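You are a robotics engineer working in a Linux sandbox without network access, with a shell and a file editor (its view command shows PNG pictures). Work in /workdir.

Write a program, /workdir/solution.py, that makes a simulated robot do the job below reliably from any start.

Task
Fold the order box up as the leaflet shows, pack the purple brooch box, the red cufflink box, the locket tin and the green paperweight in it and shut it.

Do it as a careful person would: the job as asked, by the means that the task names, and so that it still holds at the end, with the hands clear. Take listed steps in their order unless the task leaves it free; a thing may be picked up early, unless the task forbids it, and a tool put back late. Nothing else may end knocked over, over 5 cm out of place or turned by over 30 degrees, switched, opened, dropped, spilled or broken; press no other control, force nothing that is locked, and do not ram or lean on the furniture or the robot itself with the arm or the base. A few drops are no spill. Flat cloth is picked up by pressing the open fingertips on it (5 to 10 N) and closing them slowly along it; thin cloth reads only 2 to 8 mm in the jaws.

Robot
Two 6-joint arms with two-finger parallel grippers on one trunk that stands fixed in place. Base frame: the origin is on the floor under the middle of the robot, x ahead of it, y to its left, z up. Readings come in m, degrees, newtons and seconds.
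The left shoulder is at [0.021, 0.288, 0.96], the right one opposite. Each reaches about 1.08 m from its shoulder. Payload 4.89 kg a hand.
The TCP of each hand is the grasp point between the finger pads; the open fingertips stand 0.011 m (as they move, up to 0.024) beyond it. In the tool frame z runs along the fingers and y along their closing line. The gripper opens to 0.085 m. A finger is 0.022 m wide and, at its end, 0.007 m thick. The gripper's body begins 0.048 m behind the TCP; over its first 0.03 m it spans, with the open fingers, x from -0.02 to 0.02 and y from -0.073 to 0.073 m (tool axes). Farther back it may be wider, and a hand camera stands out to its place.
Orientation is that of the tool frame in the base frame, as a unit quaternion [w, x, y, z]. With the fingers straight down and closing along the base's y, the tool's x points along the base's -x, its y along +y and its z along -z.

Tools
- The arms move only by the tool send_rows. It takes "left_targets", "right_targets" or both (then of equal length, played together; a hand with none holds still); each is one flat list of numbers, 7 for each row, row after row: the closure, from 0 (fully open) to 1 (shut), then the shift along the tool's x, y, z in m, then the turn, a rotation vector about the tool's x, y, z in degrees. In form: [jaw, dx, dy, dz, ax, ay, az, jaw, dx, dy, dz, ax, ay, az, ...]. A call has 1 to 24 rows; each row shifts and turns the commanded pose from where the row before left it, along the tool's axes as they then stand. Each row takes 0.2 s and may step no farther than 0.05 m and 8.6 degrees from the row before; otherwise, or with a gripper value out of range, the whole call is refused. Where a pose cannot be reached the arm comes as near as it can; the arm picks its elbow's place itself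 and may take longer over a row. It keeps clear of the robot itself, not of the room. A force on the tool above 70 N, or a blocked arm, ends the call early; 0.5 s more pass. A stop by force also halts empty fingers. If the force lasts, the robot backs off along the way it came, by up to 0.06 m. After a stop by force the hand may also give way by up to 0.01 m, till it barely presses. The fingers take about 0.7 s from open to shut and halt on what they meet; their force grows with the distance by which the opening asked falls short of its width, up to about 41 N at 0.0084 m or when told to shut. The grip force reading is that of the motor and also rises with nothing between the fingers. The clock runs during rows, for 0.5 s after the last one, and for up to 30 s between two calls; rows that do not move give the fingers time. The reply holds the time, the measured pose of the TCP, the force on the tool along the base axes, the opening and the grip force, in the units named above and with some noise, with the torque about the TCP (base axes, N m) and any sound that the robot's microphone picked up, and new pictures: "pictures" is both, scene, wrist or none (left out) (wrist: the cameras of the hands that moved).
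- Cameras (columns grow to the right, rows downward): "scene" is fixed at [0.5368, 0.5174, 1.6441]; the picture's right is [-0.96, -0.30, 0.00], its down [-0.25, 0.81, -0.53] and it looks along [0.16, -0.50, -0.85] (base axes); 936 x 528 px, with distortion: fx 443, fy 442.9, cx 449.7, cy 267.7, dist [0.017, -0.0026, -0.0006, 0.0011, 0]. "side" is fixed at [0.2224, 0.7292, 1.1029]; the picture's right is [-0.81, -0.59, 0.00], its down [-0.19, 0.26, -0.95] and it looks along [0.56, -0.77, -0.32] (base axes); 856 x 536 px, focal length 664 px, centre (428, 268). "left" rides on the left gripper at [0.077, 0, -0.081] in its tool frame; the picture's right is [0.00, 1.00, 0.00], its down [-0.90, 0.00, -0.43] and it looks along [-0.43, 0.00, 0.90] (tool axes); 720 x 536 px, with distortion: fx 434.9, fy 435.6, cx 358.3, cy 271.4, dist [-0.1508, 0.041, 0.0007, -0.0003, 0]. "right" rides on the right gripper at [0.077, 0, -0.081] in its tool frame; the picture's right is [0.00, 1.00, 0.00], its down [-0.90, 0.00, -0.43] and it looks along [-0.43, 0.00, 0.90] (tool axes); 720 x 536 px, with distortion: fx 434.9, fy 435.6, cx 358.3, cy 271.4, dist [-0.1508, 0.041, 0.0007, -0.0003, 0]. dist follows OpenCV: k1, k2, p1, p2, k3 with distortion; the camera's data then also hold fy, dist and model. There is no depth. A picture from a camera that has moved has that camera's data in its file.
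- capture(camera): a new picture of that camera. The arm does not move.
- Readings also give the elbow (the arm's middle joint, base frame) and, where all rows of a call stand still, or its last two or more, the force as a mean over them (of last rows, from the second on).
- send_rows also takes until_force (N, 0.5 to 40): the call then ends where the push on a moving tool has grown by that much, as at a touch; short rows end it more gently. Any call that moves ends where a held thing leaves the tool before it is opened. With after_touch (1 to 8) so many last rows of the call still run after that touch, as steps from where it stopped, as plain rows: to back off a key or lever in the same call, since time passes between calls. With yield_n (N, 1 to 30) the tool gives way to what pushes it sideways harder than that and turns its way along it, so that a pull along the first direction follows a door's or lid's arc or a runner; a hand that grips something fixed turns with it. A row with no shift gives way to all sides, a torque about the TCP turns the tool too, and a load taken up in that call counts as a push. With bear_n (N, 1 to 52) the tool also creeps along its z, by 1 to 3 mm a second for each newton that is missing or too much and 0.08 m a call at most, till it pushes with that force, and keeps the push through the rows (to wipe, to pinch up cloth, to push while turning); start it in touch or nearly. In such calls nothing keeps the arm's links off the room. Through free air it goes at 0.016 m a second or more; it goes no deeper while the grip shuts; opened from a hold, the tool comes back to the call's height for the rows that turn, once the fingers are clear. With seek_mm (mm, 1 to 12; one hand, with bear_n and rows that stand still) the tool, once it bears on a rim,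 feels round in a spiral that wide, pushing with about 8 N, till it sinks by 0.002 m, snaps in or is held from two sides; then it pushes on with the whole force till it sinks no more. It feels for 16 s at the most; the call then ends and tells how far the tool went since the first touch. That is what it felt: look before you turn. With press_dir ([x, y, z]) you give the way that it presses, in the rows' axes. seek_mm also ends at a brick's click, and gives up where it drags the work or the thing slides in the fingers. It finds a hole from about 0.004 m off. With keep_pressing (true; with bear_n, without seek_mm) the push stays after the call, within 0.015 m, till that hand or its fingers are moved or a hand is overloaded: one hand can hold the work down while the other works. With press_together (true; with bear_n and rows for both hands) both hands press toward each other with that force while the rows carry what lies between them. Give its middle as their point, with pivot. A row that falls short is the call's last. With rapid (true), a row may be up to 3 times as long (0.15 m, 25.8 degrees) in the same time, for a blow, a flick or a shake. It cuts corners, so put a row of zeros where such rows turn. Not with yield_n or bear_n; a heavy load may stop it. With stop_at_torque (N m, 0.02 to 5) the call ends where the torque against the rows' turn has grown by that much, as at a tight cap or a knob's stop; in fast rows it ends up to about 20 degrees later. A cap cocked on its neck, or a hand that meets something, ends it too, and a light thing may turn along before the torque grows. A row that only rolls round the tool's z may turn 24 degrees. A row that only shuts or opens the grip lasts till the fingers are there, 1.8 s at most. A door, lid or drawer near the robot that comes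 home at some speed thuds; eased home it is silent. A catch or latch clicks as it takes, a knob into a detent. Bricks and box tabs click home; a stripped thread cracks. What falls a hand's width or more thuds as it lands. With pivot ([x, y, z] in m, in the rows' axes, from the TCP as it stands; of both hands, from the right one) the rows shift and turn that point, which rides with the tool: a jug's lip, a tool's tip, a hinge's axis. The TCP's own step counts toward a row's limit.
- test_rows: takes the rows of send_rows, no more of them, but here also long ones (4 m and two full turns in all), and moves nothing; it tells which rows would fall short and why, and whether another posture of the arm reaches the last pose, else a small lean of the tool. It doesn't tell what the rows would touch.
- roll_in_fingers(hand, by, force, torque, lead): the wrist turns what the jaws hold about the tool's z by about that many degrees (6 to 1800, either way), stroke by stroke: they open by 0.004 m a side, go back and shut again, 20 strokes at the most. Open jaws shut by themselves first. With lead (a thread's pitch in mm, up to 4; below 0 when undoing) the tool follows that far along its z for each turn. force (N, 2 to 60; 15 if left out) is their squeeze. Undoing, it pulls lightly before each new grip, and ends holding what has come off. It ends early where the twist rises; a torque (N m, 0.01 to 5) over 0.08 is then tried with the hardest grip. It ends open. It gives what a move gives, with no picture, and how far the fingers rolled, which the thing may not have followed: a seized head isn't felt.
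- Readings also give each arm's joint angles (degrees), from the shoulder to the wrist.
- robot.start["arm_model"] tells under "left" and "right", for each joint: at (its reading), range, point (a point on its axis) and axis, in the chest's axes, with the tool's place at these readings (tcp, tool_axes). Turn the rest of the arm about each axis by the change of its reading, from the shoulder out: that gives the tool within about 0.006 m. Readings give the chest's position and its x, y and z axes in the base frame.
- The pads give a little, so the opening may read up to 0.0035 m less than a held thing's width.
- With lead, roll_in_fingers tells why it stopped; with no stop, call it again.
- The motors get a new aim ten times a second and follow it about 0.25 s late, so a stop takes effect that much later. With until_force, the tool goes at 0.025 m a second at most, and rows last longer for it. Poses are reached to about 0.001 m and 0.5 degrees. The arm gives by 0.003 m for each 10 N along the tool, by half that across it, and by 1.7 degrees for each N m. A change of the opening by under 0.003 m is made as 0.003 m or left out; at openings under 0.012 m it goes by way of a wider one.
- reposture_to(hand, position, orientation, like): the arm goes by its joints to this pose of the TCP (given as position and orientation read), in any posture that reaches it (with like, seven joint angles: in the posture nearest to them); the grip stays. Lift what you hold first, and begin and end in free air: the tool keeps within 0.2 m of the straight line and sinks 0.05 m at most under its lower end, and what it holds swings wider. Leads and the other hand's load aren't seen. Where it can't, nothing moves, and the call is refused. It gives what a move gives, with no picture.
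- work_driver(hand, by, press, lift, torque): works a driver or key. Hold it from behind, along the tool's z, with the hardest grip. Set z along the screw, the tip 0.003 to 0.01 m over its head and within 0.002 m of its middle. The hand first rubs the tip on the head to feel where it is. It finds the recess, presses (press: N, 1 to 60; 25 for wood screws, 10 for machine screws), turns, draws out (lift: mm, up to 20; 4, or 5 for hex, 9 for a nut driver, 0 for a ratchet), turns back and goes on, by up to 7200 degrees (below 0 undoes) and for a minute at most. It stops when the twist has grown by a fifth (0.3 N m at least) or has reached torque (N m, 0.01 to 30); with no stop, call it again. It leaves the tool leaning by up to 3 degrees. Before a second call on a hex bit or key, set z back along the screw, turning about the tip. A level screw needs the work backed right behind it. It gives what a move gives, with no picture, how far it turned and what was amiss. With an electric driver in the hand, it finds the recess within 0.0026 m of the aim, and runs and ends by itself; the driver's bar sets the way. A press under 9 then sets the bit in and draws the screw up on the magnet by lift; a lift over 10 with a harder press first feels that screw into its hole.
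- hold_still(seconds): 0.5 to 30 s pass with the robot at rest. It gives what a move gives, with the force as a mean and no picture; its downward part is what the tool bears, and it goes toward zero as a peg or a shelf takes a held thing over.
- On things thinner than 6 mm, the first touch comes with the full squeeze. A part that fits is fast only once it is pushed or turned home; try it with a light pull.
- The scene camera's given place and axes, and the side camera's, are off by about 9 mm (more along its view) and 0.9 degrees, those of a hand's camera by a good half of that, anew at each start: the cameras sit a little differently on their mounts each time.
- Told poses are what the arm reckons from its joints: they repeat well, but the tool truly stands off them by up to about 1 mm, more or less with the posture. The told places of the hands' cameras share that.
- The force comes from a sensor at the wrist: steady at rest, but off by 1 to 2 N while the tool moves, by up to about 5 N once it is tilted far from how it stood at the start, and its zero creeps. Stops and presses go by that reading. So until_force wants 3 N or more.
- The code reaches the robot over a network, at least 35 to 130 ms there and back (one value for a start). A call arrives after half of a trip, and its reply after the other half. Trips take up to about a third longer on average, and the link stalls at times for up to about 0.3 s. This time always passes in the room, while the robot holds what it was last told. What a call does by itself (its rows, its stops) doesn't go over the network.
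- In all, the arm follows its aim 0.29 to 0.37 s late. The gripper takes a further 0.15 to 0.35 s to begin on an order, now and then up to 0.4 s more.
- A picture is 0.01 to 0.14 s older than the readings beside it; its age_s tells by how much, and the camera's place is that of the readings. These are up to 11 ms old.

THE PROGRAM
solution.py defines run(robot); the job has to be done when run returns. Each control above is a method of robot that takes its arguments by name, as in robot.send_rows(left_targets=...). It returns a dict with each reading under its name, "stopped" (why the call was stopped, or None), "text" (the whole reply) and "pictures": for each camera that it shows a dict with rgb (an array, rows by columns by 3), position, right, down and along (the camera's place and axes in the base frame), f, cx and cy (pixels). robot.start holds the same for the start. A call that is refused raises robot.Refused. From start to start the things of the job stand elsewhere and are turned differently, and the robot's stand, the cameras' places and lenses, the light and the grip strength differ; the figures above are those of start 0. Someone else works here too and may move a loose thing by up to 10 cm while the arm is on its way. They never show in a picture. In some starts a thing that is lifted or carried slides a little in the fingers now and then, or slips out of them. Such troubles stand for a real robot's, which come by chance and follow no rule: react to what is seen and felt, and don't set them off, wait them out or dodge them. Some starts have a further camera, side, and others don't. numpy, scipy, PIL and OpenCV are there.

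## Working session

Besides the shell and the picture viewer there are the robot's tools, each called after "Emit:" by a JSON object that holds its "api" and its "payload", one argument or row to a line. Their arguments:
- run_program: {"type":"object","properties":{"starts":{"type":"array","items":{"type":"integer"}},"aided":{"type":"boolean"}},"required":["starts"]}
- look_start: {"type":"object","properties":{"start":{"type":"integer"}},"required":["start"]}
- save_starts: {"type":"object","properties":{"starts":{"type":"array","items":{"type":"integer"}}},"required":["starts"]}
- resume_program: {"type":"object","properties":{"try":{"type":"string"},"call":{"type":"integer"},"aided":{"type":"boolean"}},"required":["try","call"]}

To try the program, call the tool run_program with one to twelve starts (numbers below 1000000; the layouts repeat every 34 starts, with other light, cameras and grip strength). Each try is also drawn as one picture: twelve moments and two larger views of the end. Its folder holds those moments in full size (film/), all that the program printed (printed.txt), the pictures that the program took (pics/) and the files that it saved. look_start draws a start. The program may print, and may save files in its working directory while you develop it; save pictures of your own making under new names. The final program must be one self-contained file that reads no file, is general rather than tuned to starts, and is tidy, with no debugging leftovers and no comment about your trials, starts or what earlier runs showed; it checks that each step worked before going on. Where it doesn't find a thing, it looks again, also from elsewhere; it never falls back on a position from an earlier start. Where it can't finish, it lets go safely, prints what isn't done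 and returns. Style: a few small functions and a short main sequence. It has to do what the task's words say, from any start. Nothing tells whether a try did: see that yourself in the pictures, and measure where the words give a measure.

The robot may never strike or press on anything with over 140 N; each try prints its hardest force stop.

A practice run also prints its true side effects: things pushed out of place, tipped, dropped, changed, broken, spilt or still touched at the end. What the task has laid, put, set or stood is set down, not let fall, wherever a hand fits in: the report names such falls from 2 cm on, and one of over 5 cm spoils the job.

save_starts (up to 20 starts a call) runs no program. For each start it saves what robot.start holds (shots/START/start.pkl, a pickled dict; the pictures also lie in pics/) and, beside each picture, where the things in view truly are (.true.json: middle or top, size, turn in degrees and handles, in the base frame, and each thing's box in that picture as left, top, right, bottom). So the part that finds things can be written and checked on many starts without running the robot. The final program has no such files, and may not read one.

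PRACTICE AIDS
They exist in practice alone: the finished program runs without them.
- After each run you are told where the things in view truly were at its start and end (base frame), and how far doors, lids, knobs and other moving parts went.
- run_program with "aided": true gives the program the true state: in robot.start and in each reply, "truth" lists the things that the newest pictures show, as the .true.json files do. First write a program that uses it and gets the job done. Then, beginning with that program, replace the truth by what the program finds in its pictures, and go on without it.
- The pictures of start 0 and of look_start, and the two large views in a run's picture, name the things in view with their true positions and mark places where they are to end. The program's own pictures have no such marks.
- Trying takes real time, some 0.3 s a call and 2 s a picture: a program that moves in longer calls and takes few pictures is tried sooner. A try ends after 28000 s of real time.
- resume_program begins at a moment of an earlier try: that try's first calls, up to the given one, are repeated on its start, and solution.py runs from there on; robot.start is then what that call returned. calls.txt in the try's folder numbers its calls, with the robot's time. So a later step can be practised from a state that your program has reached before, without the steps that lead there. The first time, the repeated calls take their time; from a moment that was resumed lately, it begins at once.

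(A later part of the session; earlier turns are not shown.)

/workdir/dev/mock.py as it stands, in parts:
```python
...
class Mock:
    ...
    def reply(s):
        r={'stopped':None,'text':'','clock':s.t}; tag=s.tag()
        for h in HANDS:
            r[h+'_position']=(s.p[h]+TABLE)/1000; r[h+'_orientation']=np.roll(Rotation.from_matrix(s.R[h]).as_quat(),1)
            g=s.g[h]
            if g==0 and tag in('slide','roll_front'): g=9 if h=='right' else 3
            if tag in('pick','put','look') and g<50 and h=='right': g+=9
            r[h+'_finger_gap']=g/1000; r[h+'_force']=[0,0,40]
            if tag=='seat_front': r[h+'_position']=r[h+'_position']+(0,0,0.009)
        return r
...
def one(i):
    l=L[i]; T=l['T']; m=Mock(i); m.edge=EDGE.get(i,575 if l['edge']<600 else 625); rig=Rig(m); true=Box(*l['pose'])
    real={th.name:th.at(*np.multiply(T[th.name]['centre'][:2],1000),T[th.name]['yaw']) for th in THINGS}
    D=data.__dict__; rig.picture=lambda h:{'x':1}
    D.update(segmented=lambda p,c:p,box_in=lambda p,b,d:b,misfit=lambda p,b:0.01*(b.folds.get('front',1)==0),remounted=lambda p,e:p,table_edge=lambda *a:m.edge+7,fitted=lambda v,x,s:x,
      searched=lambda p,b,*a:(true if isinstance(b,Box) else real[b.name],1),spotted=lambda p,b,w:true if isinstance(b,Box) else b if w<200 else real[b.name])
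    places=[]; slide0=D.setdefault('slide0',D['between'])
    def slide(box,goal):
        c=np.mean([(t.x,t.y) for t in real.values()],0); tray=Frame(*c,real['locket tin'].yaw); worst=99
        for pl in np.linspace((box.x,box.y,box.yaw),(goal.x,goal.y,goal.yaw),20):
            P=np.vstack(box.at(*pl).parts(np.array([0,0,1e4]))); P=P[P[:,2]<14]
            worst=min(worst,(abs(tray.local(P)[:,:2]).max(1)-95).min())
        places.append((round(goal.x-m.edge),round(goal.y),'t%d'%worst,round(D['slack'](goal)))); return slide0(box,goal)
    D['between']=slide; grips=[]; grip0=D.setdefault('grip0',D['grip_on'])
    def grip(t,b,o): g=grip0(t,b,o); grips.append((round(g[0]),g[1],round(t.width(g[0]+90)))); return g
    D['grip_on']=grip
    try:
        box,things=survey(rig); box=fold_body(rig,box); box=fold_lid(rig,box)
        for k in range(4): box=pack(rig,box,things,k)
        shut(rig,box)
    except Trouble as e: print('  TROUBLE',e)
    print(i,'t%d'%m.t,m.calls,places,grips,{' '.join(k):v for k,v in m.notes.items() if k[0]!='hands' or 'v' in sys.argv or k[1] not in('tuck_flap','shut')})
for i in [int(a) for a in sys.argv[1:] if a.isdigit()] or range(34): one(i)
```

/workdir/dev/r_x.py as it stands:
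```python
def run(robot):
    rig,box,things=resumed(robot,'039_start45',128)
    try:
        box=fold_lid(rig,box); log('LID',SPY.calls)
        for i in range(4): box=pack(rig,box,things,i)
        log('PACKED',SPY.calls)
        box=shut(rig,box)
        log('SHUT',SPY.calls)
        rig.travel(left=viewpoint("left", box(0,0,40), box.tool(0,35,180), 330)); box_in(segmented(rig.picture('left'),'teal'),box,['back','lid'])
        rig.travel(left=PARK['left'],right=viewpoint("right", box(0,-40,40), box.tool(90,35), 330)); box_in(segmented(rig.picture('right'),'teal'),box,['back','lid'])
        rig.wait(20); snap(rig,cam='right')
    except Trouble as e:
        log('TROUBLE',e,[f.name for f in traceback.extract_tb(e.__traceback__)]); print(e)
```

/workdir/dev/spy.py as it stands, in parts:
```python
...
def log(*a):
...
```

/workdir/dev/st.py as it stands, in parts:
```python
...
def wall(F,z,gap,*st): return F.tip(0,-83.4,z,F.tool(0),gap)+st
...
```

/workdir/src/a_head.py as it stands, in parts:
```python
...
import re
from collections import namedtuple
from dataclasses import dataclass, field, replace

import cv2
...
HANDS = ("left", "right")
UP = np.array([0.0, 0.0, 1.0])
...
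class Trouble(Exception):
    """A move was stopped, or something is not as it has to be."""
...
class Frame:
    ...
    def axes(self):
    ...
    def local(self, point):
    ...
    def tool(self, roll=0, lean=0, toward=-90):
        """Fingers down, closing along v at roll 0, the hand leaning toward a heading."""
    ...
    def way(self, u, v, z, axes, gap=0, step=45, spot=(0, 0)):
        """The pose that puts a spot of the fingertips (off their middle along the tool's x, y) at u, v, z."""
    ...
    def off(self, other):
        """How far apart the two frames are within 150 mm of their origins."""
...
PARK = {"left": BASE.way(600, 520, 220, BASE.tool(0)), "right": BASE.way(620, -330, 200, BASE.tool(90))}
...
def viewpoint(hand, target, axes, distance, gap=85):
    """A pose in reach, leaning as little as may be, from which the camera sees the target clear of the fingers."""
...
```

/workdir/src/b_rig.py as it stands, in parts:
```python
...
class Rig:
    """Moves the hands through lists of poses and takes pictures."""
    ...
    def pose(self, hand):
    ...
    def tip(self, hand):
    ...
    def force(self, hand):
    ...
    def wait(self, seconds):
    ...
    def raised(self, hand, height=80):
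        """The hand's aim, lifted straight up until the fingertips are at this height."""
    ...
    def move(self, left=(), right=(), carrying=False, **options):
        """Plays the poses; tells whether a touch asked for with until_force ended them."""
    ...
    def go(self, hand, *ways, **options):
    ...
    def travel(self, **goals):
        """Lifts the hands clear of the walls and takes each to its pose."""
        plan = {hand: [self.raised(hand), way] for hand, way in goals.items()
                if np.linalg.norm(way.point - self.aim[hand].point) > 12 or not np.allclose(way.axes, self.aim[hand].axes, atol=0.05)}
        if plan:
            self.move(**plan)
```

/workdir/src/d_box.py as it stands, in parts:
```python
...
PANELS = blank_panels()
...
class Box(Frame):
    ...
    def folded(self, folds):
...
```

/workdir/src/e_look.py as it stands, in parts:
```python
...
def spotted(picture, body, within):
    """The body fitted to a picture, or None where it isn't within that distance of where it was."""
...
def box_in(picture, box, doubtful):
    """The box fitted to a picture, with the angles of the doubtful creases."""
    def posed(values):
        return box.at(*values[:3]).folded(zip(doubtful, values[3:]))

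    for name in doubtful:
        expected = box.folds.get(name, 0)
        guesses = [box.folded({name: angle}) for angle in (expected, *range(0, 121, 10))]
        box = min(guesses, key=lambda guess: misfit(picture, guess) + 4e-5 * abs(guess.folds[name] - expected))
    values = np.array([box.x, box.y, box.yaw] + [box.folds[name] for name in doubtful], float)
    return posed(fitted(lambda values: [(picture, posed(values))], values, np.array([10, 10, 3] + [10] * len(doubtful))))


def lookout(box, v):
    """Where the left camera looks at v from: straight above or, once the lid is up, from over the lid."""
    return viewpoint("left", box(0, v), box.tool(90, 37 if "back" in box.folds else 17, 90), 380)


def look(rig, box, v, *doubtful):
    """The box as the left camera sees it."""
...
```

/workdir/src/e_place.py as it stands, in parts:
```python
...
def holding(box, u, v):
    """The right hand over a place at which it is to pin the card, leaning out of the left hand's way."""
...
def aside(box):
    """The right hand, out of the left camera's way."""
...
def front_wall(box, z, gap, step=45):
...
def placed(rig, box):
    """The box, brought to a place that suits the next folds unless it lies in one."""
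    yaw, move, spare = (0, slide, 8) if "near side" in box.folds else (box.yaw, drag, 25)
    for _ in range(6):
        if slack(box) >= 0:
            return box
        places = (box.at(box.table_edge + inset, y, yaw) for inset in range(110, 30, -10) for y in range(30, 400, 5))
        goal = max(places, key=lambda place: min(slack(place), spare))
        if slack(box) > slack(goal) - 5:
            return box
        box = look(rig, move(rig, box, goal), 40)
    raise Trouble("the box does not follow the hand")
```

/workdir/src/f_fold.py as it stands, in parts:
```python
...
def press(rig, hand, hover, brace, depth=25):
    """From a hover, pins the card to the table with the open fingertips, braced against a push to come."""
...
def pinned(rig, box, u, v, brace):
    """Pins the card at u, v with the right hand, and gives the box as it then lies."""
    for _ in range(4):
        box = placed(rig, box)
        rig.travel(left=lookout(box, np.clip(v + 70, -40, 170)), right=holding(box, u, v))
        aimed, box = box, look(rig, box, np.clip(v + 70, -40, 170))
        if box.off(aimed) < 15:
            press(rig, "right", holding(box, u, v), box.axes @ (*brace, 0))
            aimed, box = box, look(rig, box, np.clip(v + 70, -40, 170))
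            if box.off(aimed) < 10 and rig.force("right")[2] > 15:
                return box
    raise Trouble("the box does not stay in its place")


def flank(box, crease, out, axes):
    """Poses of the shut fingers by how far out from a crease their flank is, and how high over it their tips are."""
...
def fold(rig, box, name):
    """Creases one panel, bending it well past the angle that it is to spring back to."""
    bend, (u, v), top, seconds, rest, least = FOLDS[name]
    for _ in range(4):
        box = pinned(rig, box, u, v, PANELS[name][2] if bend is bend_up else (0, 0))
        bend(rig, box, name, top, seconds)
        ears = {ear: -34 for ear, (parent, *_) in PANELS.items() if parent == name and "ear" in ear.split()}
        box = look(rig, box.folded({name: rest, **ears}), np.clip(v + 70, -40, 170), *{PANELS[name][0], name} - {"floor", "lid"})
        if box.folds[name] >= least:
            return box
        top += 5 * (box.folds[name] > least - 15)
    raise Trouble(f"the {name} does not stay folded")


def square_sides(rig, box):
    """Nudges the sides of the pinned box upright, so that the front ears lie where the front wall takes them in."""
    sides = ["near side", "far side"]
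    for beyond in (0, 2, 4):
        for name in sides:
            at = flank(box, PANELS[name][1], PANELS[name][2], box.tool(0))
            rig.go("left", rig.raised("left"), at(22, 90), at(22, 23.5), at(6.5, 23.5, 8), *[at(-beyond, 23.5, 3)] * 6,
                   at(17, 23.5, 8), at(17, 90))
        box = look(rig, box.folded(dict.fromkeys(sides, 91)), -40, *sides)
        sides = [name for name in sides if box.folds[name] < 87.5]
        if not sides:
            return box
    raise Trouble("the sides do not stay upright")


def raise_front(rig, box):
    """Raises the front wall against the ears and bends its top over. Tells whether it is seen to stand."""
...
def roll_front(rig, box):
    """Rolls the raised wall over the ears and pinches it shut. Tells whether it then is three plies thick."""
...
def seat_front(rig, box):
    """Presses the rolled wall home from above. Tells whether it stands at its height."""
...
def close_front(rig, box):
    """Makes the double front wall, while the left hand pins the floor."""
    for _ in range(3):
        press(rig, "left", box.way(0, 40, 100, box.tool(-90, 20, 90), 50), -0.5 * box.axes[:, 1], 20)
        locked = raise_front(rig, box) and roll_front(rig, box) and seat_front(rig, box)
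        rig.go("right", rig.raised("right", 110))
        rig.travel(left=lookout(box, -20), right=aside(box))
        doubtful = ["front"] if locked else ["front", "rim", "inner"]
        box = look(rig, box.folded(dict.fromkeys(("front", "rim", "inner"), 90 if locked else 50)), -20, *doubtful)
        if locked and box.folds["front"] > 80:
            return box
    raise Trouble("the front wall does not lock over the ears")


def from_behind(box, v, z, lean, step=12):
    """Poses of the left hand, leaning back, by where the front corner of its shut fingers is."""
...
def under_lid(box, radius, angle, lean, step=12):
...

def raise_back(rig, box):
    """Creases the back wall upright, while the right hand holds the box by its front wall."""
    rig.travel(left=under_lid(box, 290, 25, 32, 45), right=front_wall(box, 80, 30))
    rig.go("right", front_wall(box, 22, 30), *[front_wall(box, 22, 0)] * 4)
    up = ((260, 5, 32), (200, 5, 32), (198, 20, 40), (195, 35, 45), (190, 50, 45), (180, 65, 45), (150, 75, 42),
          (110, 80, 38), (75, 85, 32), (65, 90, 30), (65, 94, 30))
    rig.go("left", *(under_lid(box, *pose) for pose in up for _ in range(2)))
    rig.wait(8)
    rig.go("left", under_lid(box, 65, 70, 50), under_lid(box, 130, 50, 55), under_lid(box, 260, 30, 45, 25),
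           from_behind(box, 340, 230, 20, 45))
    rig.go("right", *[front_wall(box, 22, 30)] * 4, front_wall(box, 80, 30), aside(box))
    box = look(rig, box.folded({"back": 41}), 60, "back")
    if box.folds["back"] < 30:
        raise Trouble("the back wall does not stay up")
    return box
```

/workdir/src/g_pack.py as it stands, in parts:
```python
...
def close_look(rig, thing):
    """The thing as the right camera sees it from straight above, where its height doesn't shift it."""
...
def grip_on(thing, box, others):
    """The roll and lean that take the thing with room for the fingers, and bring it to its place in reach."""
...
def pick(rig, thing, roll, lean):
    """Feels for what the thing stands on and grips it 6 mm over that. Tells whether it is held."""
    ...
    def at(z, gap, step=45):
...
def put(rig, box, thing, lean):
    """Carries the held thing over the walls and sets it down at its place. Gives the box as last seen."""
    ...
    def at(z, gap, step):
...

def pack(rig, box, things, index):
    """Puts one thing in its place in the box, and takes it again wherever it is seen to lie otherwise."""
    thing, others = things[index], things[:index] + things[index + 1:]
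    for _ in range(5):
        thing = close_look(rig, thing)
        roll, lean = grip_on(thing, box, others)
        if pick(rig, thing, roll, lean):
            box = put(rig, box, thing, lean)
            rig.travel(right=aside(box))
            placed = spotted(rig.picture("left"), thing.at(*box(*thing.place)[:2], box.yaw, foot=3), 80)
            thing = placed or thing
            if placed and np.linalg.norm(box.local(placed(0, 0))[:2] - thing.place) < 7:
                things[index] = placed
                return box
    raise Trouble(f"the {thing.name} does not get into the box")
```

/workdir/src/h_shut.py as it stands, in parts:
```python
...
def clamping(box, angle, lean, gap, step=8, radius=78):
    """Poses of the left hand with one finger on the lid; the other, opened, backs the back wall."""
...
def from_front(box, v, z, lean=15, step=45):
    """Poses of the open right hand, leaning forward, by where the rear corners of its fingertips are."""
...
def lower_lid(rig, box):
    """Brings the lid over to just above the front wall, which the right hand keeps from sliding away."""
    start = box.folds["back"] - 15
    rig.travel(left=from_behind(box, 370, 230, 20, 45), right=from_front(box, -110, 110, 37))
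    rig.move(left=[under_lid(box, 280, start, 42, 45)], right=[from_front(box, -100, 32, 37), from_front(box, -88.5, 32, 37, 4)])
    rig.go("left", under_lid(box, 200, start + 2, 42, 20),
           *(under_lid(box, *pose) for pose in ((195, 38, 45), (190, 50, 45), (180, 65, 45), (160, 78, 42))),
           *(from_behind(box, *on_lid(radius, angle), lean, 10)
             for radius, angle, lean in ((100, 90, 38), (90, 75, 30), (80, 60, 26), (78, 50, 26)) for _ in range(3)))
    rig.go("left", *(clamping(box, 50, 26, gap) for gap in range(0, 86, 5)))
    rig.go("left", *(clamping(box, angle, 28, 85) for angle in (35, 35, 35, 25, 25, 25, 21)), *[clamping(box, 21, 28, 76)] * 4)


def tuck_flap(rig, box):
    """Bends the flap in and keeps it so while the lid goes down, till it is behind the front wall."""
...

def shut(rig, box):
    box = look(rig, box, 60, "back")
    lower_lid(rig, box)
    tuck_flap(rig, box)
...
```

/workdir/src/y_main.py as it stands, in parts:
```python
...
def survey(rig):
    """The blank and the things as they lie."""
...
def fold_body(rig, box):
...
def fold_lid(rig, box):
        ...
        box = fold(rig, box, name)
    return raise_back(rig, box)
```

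```bash
cd /workdir; dev/lg . 230 | sed -n '/^LID/,$p' | grep -vE "#[0-9]+ (pack|close_look) [rl] " | tail -62 | cut -c1-260
```

```text
 519.0 #195 pick r tip [114.2 -471.3 53.3] err [-0.1 -0.1 0.1] a0.3 F [0.1 0.1 0.2] g58.0 
 521.8 #196 pick r tip [113.9 -471.2 11.6] err [-0.4 -0. 16.4] a0.2 F [0.1 -0.1 1.5] g58.0 stopped in row 11 (right hand): the force on the tool changed by as much as was asked; the commanded pose now 
 525.0 #197 pick r tip [114.3 -470.8 18.3] err [-0. 0.4 0.3] a0.4 F [-0.1 -0.4 0.1] g40.0 
 526.4 #198 pick r tip [114.3 -470.6 70.4] err [-0. 0.5 0.4] a0.4 F [0.2 -0.3 -1.1] g40.0 
 530.3 #199 put r tip [-32.1 -25.9 70.1] err [0.8 1. 0.2] a0.4 F [0.1 -0.6 -0.7] g40.0 
 BOX #200 put 695.9 126.2 -0.4 mv 0.2 mis 0.001 | err [0.7 1.4] -0.4 bac=40.9 ffe=89.6 fs=91.4 fla=51.0 fro=89.4 inn=94.4 nbe=91.4 nfe=89.6 ns=91.4 rim=84.7
 531.5 #201 put r tip [-31.9 -26.1 70.2] err [0.9 0.8 0.3] a0.5 F [-0.1 -0.6 -0.3] g40.0 
 534.9 #202 put r tip [-31.9 -26.4 14.8] err [0.9 0.6 5.9] a0.4 F [0.5 -0.1 2.] g40.0 stopped in row 13 (right hand): the force on the tool changed by as much as was asked; the commanded pose now 
 537.5 #203 put r tip [-32.6 -27.3 76.9] err [0.3 -0.2 -0.3] a0.2 F [-0.2 -0.4 -1.1] g48.7 
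 THING #205 pack red 664.7 97.8 92.7 | true [664. 100. 13.] 89.0 0
 THING #207 close_look silver 742.7 -283.5 -0.7 | true [743. -285. 21.] 46.0 0
 543.5 #208 pick r tip [50.2 -409.1 54.] err [0.8 0.3 0.1] a0.4 F [0. -0.1 0.] g66.7 
 546.3 #209 pick r tip [50.5 -409.4 11.5] err [1.1 -0. 15.6] a0.3 F [-0.8 -0.4 1.7] g66.7 stopped in row 11 (right hand): the force on the tool changed by as much as was asked; the commanded pose now 
 549.7 #210 pick r tip [49.5 -409.3 18.3] err [0.1 0.1 0.4] a0.3 F [-0.1 -0.5 0.4] g48.4 
 551.0 #211 pick r tip [49.2 -409.3 70.1] err [-0.3 0.1 0.2] a0.2 F [0.3 -0.5 -0.7] g48.4 
 554.4 #212 put r tip [33.1 -27.2 69.4] err [-1. -0.1 -0.4] a0.3 F [-0.2 -0.7 -0.8] g48.1 
 BOX #213 put 696.0 126.2 -0.4 mv 0.1 mis 0.004 | err [0.8 1.4] -0.4 bac=40.9 fbe=91.8 fs=91.4 fla=51.0 fro=89.4 inn=94.4 nbe=91.4 nfe=89.6 ns=91.4 rim=84.7
 555.6 #214 put r tip [33.1 -27.3 69.3] err [-0.9 -0.2 -0.5] a0.3 F [0. -1.1 -0.9] g48.1 
 558.9 #215 put r tip [33.6 -26.8 8.8] err [-0.4 0.3 0.] a0.3 F [0.2 -0.8 -0.4] g48.1 
 561.7 #216 put r tip [32.9 -27.3 77.1] err [-1.1 -0.2 -0.4] a0.3 F [0.1 -0.3 -0.5] g56.8 
 THING #218 pack silver 730.6 96.1 -0.3 | true [730. 97. 12.] 62.0 0
 THING #220 close_look green 744.7 -410.6 -1.4 | true [745. -412. 22.] 46.0 0
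 568.2 #221 pick r tip [52.9 -536.4 54.5] err [0.4 0. 0.7] a0.3 F [0.1 -0.4 -0.3] g64.4 
 571.1 #222 pick r tip [53.3 -536.6 11.7] err [0.8 -0.2 15.9] a0.2 F [0.5 -0.7 1.1] g64.4 stopped in row 11 (right hand): the force on the tool changed by as much as was asked; the commanded pose now 
 574.3 #223 pick r tip [52.5 -536. 18.3] err [0. 0.6 0.4] a0.4 F [0. -0.3 -0.1] g45.2 
 575.7 #224 pick r tip [52.4 -536. 70.] err [0. 0.5 0.1] a0.1 F [-0.3 -0.5 -1.4] g45.2 
 580.5 #225 put r tip [30.6 35.3 68.] err [-2.4 0.3 -1.9] a0.3 F [-0.1 -0.6 -1.] g45.2 
 BOX #226 put 695.6 126.3 -0.5 mv 0.6 mis 0.001 | err [0.4 1.5] -0.5 bac=40.9 fbe=91.8 fs=91.4 fw=97.7 fla=51.0 fro=89.4 inn=94.4 nbe=91.4 ns=91.4 rim=84.7
 581.7 #227 put r tip [31.1 34.9 67.9] err [-1.8 -0.1 -2.] a0.3 F [-0.2 -0.2 -1.2] g45.2 
 585.0 #228 put r tip [30.9 35.3 9.1] err [-2. 0.3 0.2] a0.4 F [-0.2 -0.8 2.7] g45.2 
 587.8 #229 put r tip [30.8 34.8 75.1] err [-2.3 -0.1 -2.3] a0.6 F [0. -0.3 0.] g53.9 
 THING #231 pack green 728.6 156.2 0.9 | true [727. 159. 13.] 63.0 0
PACKED 231
 BOX #232 shut 695.9 126.2 -0.4 mv 0.3 mis 0.002 bac=40.7 | err [0.9 1.6] -0.4 bac=40.9 ffe=89.6 fw=97.7 fla=51.0 fro=89.4 inn=94.4 nfe=89.6 nw=97.6 rim=84.7
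 595.8 #233 lower_lid l tip [-0.6 380.4 226.4] err [-0.6 0.2 0.1] a0.3 F [-0.2 -0.3 0.9] g0.0 
 595.8 #233 lower_lid r tip [-2. -118.9 101.9] err [-2. -0.1 -1.4] a0.2 F [0.4 -4.6 0.2] g60.0 
 597.6 #234 lower_lid l tip [0.4 346.7 116.] err [0.2 -0.3 0.3] a0.3 F [-0.6 -0. 1.5] g0.0 
 597.6 #234 lower_lid r tip [-1.7 -97.8 23.7] err [-1.6 -0.5 -1.6] a0.3 F [0.5 -4.8 0.4] g60.0 
 607.3 #236 lower_lid l tip [0.5 48. 107.5] err [0.5 0.5 1.1] a0.1 F [-0.3 0.9 3.2] g0.0 
 614.4 #238 lower_lid l tip [0.6 82.2 90.9] err [0.6 0.1 1.3] a0.4 F [-0.5 -0. 2.3] g85.0 
 617.9 #239 lower_lid l tip [0.6 54. 60.9] err [0.6 -0.4 1.3] a0.3 F [-0.6 0. 2.3] g76.3 
 625.6 #241 tuck_flap r tip [-1.5 -83.1 79.7] err [-1.5 -0.3 -0.9] a0.3 F [0.2 -5.4 1.1] g60.0 
 627.6 #242 tuck_flap l tip [0.7 53.4 55.1] err [0.6 0.8 1.3] a0.5 F [-0.7 3.7 1.6] g74.5 
 627.6 #242 tuck_flap r tip [-1.7 -84.3 54.6] err [-1.8 -0.3 -0.7] a0.4 F [0.8 -4.6 0.8] g60.0 
 629.5 #243 tuck_flap l tip [0.7 51.8 52.8] err [0.6 0. 2.4] a0.4 F [1. 2. 4.6] g73.9 
 629.5 #243 tuck_flap r tip [-1.4 -110.4 55.4] err [-1.5 0.3 -1.8] a0.3 F [0.1 -1.9 -0.3] g60.0 
 630.7 #244 tuck_flap r tip [-1.5 -129.8 105.5] err [-1.5 0.8 -1.7] a0.3 F [0.3 -1.4 -0.5] g60.0 
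 632.2 #245 shut l tip [0.6 51.4 46.8] err [0.5 -0.1 2.3] a0.5 F [-0.5 1.3 3.5] g73.9 
 634.6 #246 shut r tip [-1.5 -60. 53.6] err [-1.6 0.4 -1.7] a0.2 F [0.2 -2.1 0.8] g60.0 
 646.7 #248 shut r tip [-1.5 -160. 114.9] err [-1.5 0.3 -1.4] a0.1 F [0. -2.2 -0.4] g60.0 
 650.5 #249 shut l tip [-0. 91.4 163.] err [-0.1 -0.5 0.3] a0.4 F [-0.1 -0.2 0.2] g84.7 
 652.8 #250 shut r tip [-73.5 -456.2 199.] err [-1.2 0.6 -1.] a0.2 F [0.1 -0.4 0.] g0.0 
 656.1 #251 look l tip [-0.4 197.1 238.5] err [-0.3 -0.4 0.9] a0.2 F [-0.6 -0.3 0.6] g84.7 
 BOX #252 shut 695.7 125.0 -0.6 mv 1.7 mis 0.002 bac=93.4 lid=84.8 | err [0.7 1.3] -0.4 bac=87.5 fbe=89.9 fs=91.4 fw=97.6 lid=93.2 nbe=89.8 ns=91.4 nw=97.6 rim=84.5
SHUT 252
 660.3 #253 run l tip [-144.7 -0.3 213.7] err [-0.6 -0.3 0.5] a0.1 F [-1.2 1.3 1.3] g84.7 
 BOX #254 <module> 696.5 123.6 -0.7 mv 1.7 mis 0.002 bac=85.8 lid=94.4 | err [1.5 -0.1] -0.6 bac=87.5 fla=86.5 fro=89.4 inn=94.6 lid=93.2 nbe=89.8 ns=91.4 nw=97.6 rim=84.5
 663.6 #255 run l tip [-100.5 393.4 220.3] err [-0.7 -0.4 0.3] a0.5 F [-0.5 -0.4 0.8] g0.0 
 663.6 #255 run r tip [-1.5 -183.7 212.3] err [-1.4 0.5 -1.] a0.3 F [-0.1 -3.6 0.4] g85.0 
 BOX #256 <module> 694.9 124.8 -0.8 mv 1.3 mis 0.004 bac=87.5 lid=91.2 | err [-0.1 1.2] -0.6 bac=87.5 fs=91.4 fw=97.6 fla=86.5 fro=89.4 inn=94.6 lid=93.2 ns=91.4 nw=97.6 rim=84.5
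 SNAP #258 bac=87.5 fs=91.4 fw=97.6 fla=86.5 fro=89.4 inn=94.6 lid=93.2 ns=91.4 nw=97.6 rim=84.5
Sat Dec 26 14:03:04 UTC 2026
```

View /workdir/runs/042_start45/film.png

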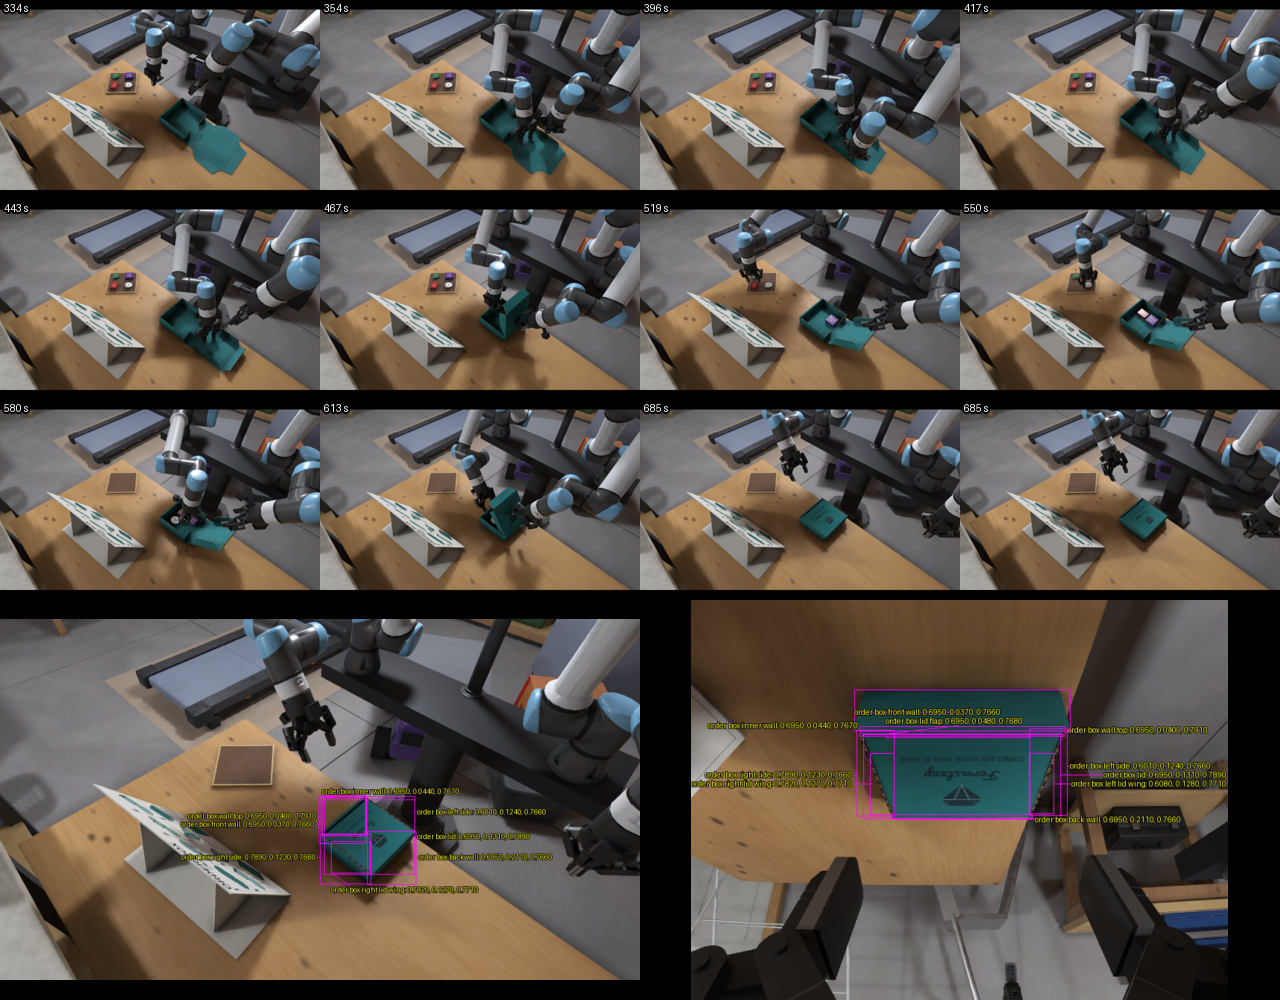

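```bash
cd /workdir; python3 - <<'E'
def sub(f,*pairs):
    s=open(f).read()
    for a,b in pairs:
        assert s.count(a)==1,(f,a,s.count(a)); s=s.replace(a,b)
    open(f,'w').write(s)
sub('src/a_head.py',("from collections import namedtuple\n","from collections import namedtuple\nfrom contextlib import contextmanager, suppress\n"))
sub('src/b_rig.py',('''        if plan:
            self.move(**plan)
''','''        if plan:
            self.move(**plan)
        for hand in plan:  # rows add up from the pose last told, so a small tilt of that grows to an offset
            if np.linalg.norm(self.pose(hand).point - self.aim[hand].point) > 1.3:
                self.aim[hand] = self.aim[hand]._replace(point=self.pose(hand).point)

    def let_go(self):
        """Sets down what is carried, opens the fingers and lifts the hands."""
        for hand in HANDS:
            aim, gap = self.aim[hand], self.gap(hand)
            with suppress(Trouble, self.robot.Refused):
                if gap > max(15, aim.gap + 5):
                    self.go(hand, aim._replace(point=aim.point - UP * self.tip(hand)[2], step=5), until_force=6)
                self.go(hand, *[self.aim[hand]._replace(gap=min(gap + 10, 85))] * 4)
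                self.go(hand, self.raised(hand, 130)._replace(step=15))

    @contextmanager
    def attempt(self):
        """Lets go where the work within runs into trouble, so that it can be looked at and tried again."""
        try:
            yield
        except Trouble as trouble:
            print(f"An attempt ended early: {trouble}")
            self.let_go()
'''))
sub('src/e_look.py',('''    """Where the left camera looks at v from: straight above or, once the lid is up, from over the lid."""
''','''    """Where the left camera looks at v from: straight above, from over the raised lid, or from beside the shut one."""
    if "lid" in box.folds:
        return viewpoint("left", box(0, 0, 40), box.tool(0, 35, 180), 360)
'''))
sub('src/e_place.py',('''        box = look(rig, move(rig, box, goal), 40)
''','''        with rig.attempt():
            box = move(rig, box, goal)
        box = look(rig, box, 40)
'''))
sub('src/f_fold.py',('''        if box.off(aimed) < 15:
            press(rig, "right", holding(box, u, v), box.axes @ (*brace, 0))
''','''        if box.off(aimed) < 15:
            with rig.attempt():
                press(rig, "right", holding(box, u, v), box.axes @ (*brace, 0))
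'''),
('''        bend(rig, box, name, top, seconds)
''','''        with rig.attempt():
            bend(rig, box, name, top, seconds)
'''),
('''        press(rig, "left", box.way(0, 40, 100, box.tool(-90, 20, 90), 50), -0.5 * box.axes[:, 1], 20)
        locked = raise_front(rig, box) and roll_front(rig, box) and seat_front(rig, box)
''','''        locked = False
        with rig.attempt():
            press(rig, "left", box.way(0, 40, 100, box.tool(-90, 20, 90), 50), -0.5 * box.axes[:, 1], 20)
            locked = raise_front(rig, box) and roll_front(rig, box) and seat_front(rig, box)
'''))
s=open('src/f_fold.py').read(); a=s.index('def raise_back')
s=s[:a]+'''def raise_back(rig, box):
    """Creases the back wall upright, while the right hand holds the box by its front wall."""
    rig.travel(left=under_lid(box, 290, 25, 32, 45), right=front_wall(box, 80, 30))
    rig.go("right", front_wall(box, 22, 30), *[front_wall(box, 22, 0)] * 4)
    if rig.gap("right") < 5:
        raise Trouble("the hand does not hold the front wall")
    up = ((260, 5, 32), (200, 5, 32), (198, 20, 40), (195, 35, 45), (190, 50, 45), (180, 65, 45), (150, 75, 42),
          (110, 80, 38), (75, 85, 32), (65, 90, 30), (65, 94, 30))
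    rig.go("left", *(under_lid(box, *pose) for pose in up for _ in range(2)))
    rig.wait(8)
    rig.go("left", under_lid(box, 65, 70, 50), under_lid(box, 130, 50, 55), under_lid(box, 260, 30, 45, 25),
           from_behind(box, 340, 230, 20, 45))
    rig.go("right", *[front_wall(box, 22, 30)] * 4, front_wall(box, 80, 30), aside(box))


def fold_back(rig, box):
    for _ in range(3):
        box = placed(rig, box)
        with rig.attempt():
            raise_back(rig, box)
        box = look(rig, box.folded({"back": 41}), 60, "back")
        if box.folds["back"] > 30:
            return box
    raise Trouble("the back wall does not stay up")


'''
open('src/f_fold.py','w').write(s)
s=open('src/g_pack.py').read(); a=s.index('def pack(')
s=s[:a]+'''def unpacked(rig, box, things):
    """The number of the first thing that isn't seen at its place in the box, or None."""
    rig.travel(left=lookout(box, 60), right=aside(box))
    picture = rig.picture("left")
    for index, thing in enumerate(things):
        seen = spotted(picture, thing.at(*box(*thing.place)[:2], box.yaw, foot=3), 60)
        things[index] = seen or thing
        if not seen or np.linalg.norm(box.local(seen(0, 0))[:2] - thing.place) > 7:
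            return index
    return None


def pack(rig, box, things):
    """Puts the things in the box one after the other, and takes each again wherever it is seen to lie otherwise."""
    for _ in range(12):
        box = placed(rig, look(rig, box, 60))
        index = unpacked(rig, box, things)
        if index is None:
            return box
        with rig.attempt():
            thing = things[index] = close_look(rig, things[index])
            roll, lean = grip_on(thing, box, things[:index] + things[index + 1:])
            if pick(rig, thing, roll, lean):
                box = put(rig, box, thing, lean)
        rig.travel(right=aside(box))
    raise Trouble(f"the {things[index].name} does not get into the box")


'''
s=s.replace('''    rig.travel(left=lookout(box, 60), right=aside(box))
    picture = rig.picture("left")
''','''    picture = rig.picture("left")
''')
open('src/g_pack.py','w').write(s)
s=open('src/h_shut.py').read(); a=s.index('def shut(')
s=s[:a]+'''def press_lid(rig, box):
    """Holds the lid down level till its creases have set, and takes the hands off."""
    rig.go("left", *[clamping(box, 0, 12, 73.5, 3)] * 3)
    rig.go("right", from_front(box, -50, 90, 20), from_front(box, -50, 68, 20), *[from_front(box, -50, 59, 20, 3)] * 3)
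    rig.wait(10)
    rig.go("right", from_front(box, -55, 90, 20), from_front(box, -150, 120, 20))
    rig.go("left", *[clamping(box, 0, 12, 85)] * 3, clamping(box, 40, 12, 85), clamping(box, 70, 12, 85, 15, 130))


def shut(rig, box):
    for _ in range(3):
        with rig.attempt():
            lower_lid(rig, box)
            tuck_flap(rig, box)
            press_lid(rig, box)
        rig.travel(right=PARK["right"])
        box = look(rig, box.folded({"back": 88, "lid": 92, "flap": 87}), 0, "back", "lid")
        if box.folds["back"] + box.folds["lid"] > 175:
            return box
    raise Trouble("the lid does not stay shut")


'''
open('src/h_shut.py','w').write(s)
sub('src/y_main.py',("return raise_back(rig, box)","return fold_back(rig, box)"))
open('src/z_run.py','w').write('''def run(robot):
    rig, left = Rig(robot), "folding the box, packing it and shutting it"
    try:
        box, things = survey(rig)
        box, left = fold_lid(rig, fold_body(rig, box)), "packing the box and shutting it"
        box, left = pack(rig, box, things), "shutting the box"
        shut(rig, box)
        print("The box is folded, packed and shut.")
    except (Trouble, robot.Refused) as trouble:
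        rig.let_go()
        print(f"Stopped: {trouble}. Not done: {left}.")
''')
for f in('dev/r_body.py','dev/r_x.py'):
    s=open(f).read().replace("for i in range(4): box=pack(rig,box,things,i)","box=pack(rig,box,things)"); open(f,'w').write(s)
s=open('dev/mock.py').read().replace("for k in range(4): box=pack(rig,box,things,k)","box=pack(rig,box,things)")
s=s.replace("b if w<200 else real[b.name])","b if w==130 or (w==60 and b.name in done) else None if w==60 else real[b.name])")
s=s.replace("    D=data.__dict__;","    done=set(); D=data.__dict__;").replace("def grip(t,b,o): g=","def grip(t,b,o): done.add(t.name); g=")
s=s.replace("if g==0 and tag in('slide','roll_front')","if g==0 and tag in('slide','roll_front','raise_back')").replace("('tuck_flap','shut')","('tuck_flap','press_lid')")
open('dev/mock.py','w').write(s)
E
python3 dev/mock.py | cut -c1-250 | awk '{print $1,$2,$3, substr($0,index($0,"{"))}' | sort -k4 | uniq -c -f3
```

```text
      1 23 t603 210 {'hands bend_in': (8, 8, 4), 'leaflet right pick': -3}
     32 0 t602 210 {'hands bend_in': (8, 8, 4)}
      1 2 t615 213 {'hands edge_grip': (14, 7, 9), 'hands bend_up': (14, 7, 9), 'hands bend_in': (8, 8, 4), 'leaflet right pick': -3}
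```

```bash
cd /workdir; python3 - <<'E'
def sub(f,*pairs):
    s=open(f).read()
    for a,b in pairs:
        assert s.count(a)==1,(f,a,s.count(a)); s=s.replace(a,b)
    open(f,'w').write(s)
sub('src/e_look.py',("    for name in doubtful:\n        expected = box.folds.get(name, 0)\n","    hoped = box.folds\n    for name in doubtful * (1 + (len(doubtful) > 1)):\n        expected = hoped.get(name, 0)\n"))
sub('src/h_shut.py',('start = box.folds["back"] - 15','start = min(box.folds["back"], 45) - 15'))
sub('src/f_fold.py',('''    """Nudges the sides of the pinned box upright, so that the front ears lie where the front wall takes them in."""
    sides = ["near side", "far side"]
    for beyond in (0, 2, 4):
        for name in sides:
            at = flank(box, PANELS[name][1], PANELS[name][2], box.tool(0))
            rig.go("left", rig.raised("left"), at(22, 90), at(22, 23.5), at(6.5, 23.5, 8), *[at(-beyond, 23.5, 3)] * 6,
                   at(17, 23.5, 8), at(17, 90))
''','''    """Nudges the sides upright, so that the front ears lie where the front wall takes them in."""
    sides = ["near side", "far side"]
    for beyond in (0, 2, 4):
        if rig.force("right")[2] < 15:
            box = pinned(rig, box, 45, -168, (0, 0))
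        with rig.attempt():
            for name in sides:
                at = flank(box, PANELS[name][1], PANELS[name][2], box.tool(0))
                rig.go("left", rig.raised("left"), at(22, 90), at(22, 23.5), at(6.5, 23.5, 8), *[at(-beyond, 23.5, 3)] * 6,
                       at(17, 23.5, 8), at(17, 90))
'''))
s=open('dev/spy.py').read()
s+='''_let_go=Rig.let_go
def let_go(self):
    log('LETGO',repr(sys.exc_info()[1])[:200]); _let_go(self)
Rig.let_go=let_go
'''
open('dev/spy.py','w').write(s)
E
python3 dev/mock.py 0 22 | cut -c1-250; dev/mk r_body.py
```

```text
0 t602 210 [(117, 220, 't21', 9), (117, 30, 't54', 24)] [(71, 0, 52), (-29, 0, 40), (67, 0, 49), (67, 0, 46)] {'hands bend_in': (8, 8, 4)}
22 t614 213 [(117, 310, 't22', 30), (57, 285, 't12', 10), (57, 185, 't16', 8)] [(88, 0, 52), (-12, 0, 40), (69, 6, 49), (69, 6, 46)] {'hands bend_in': (8, 8, 4)}
```

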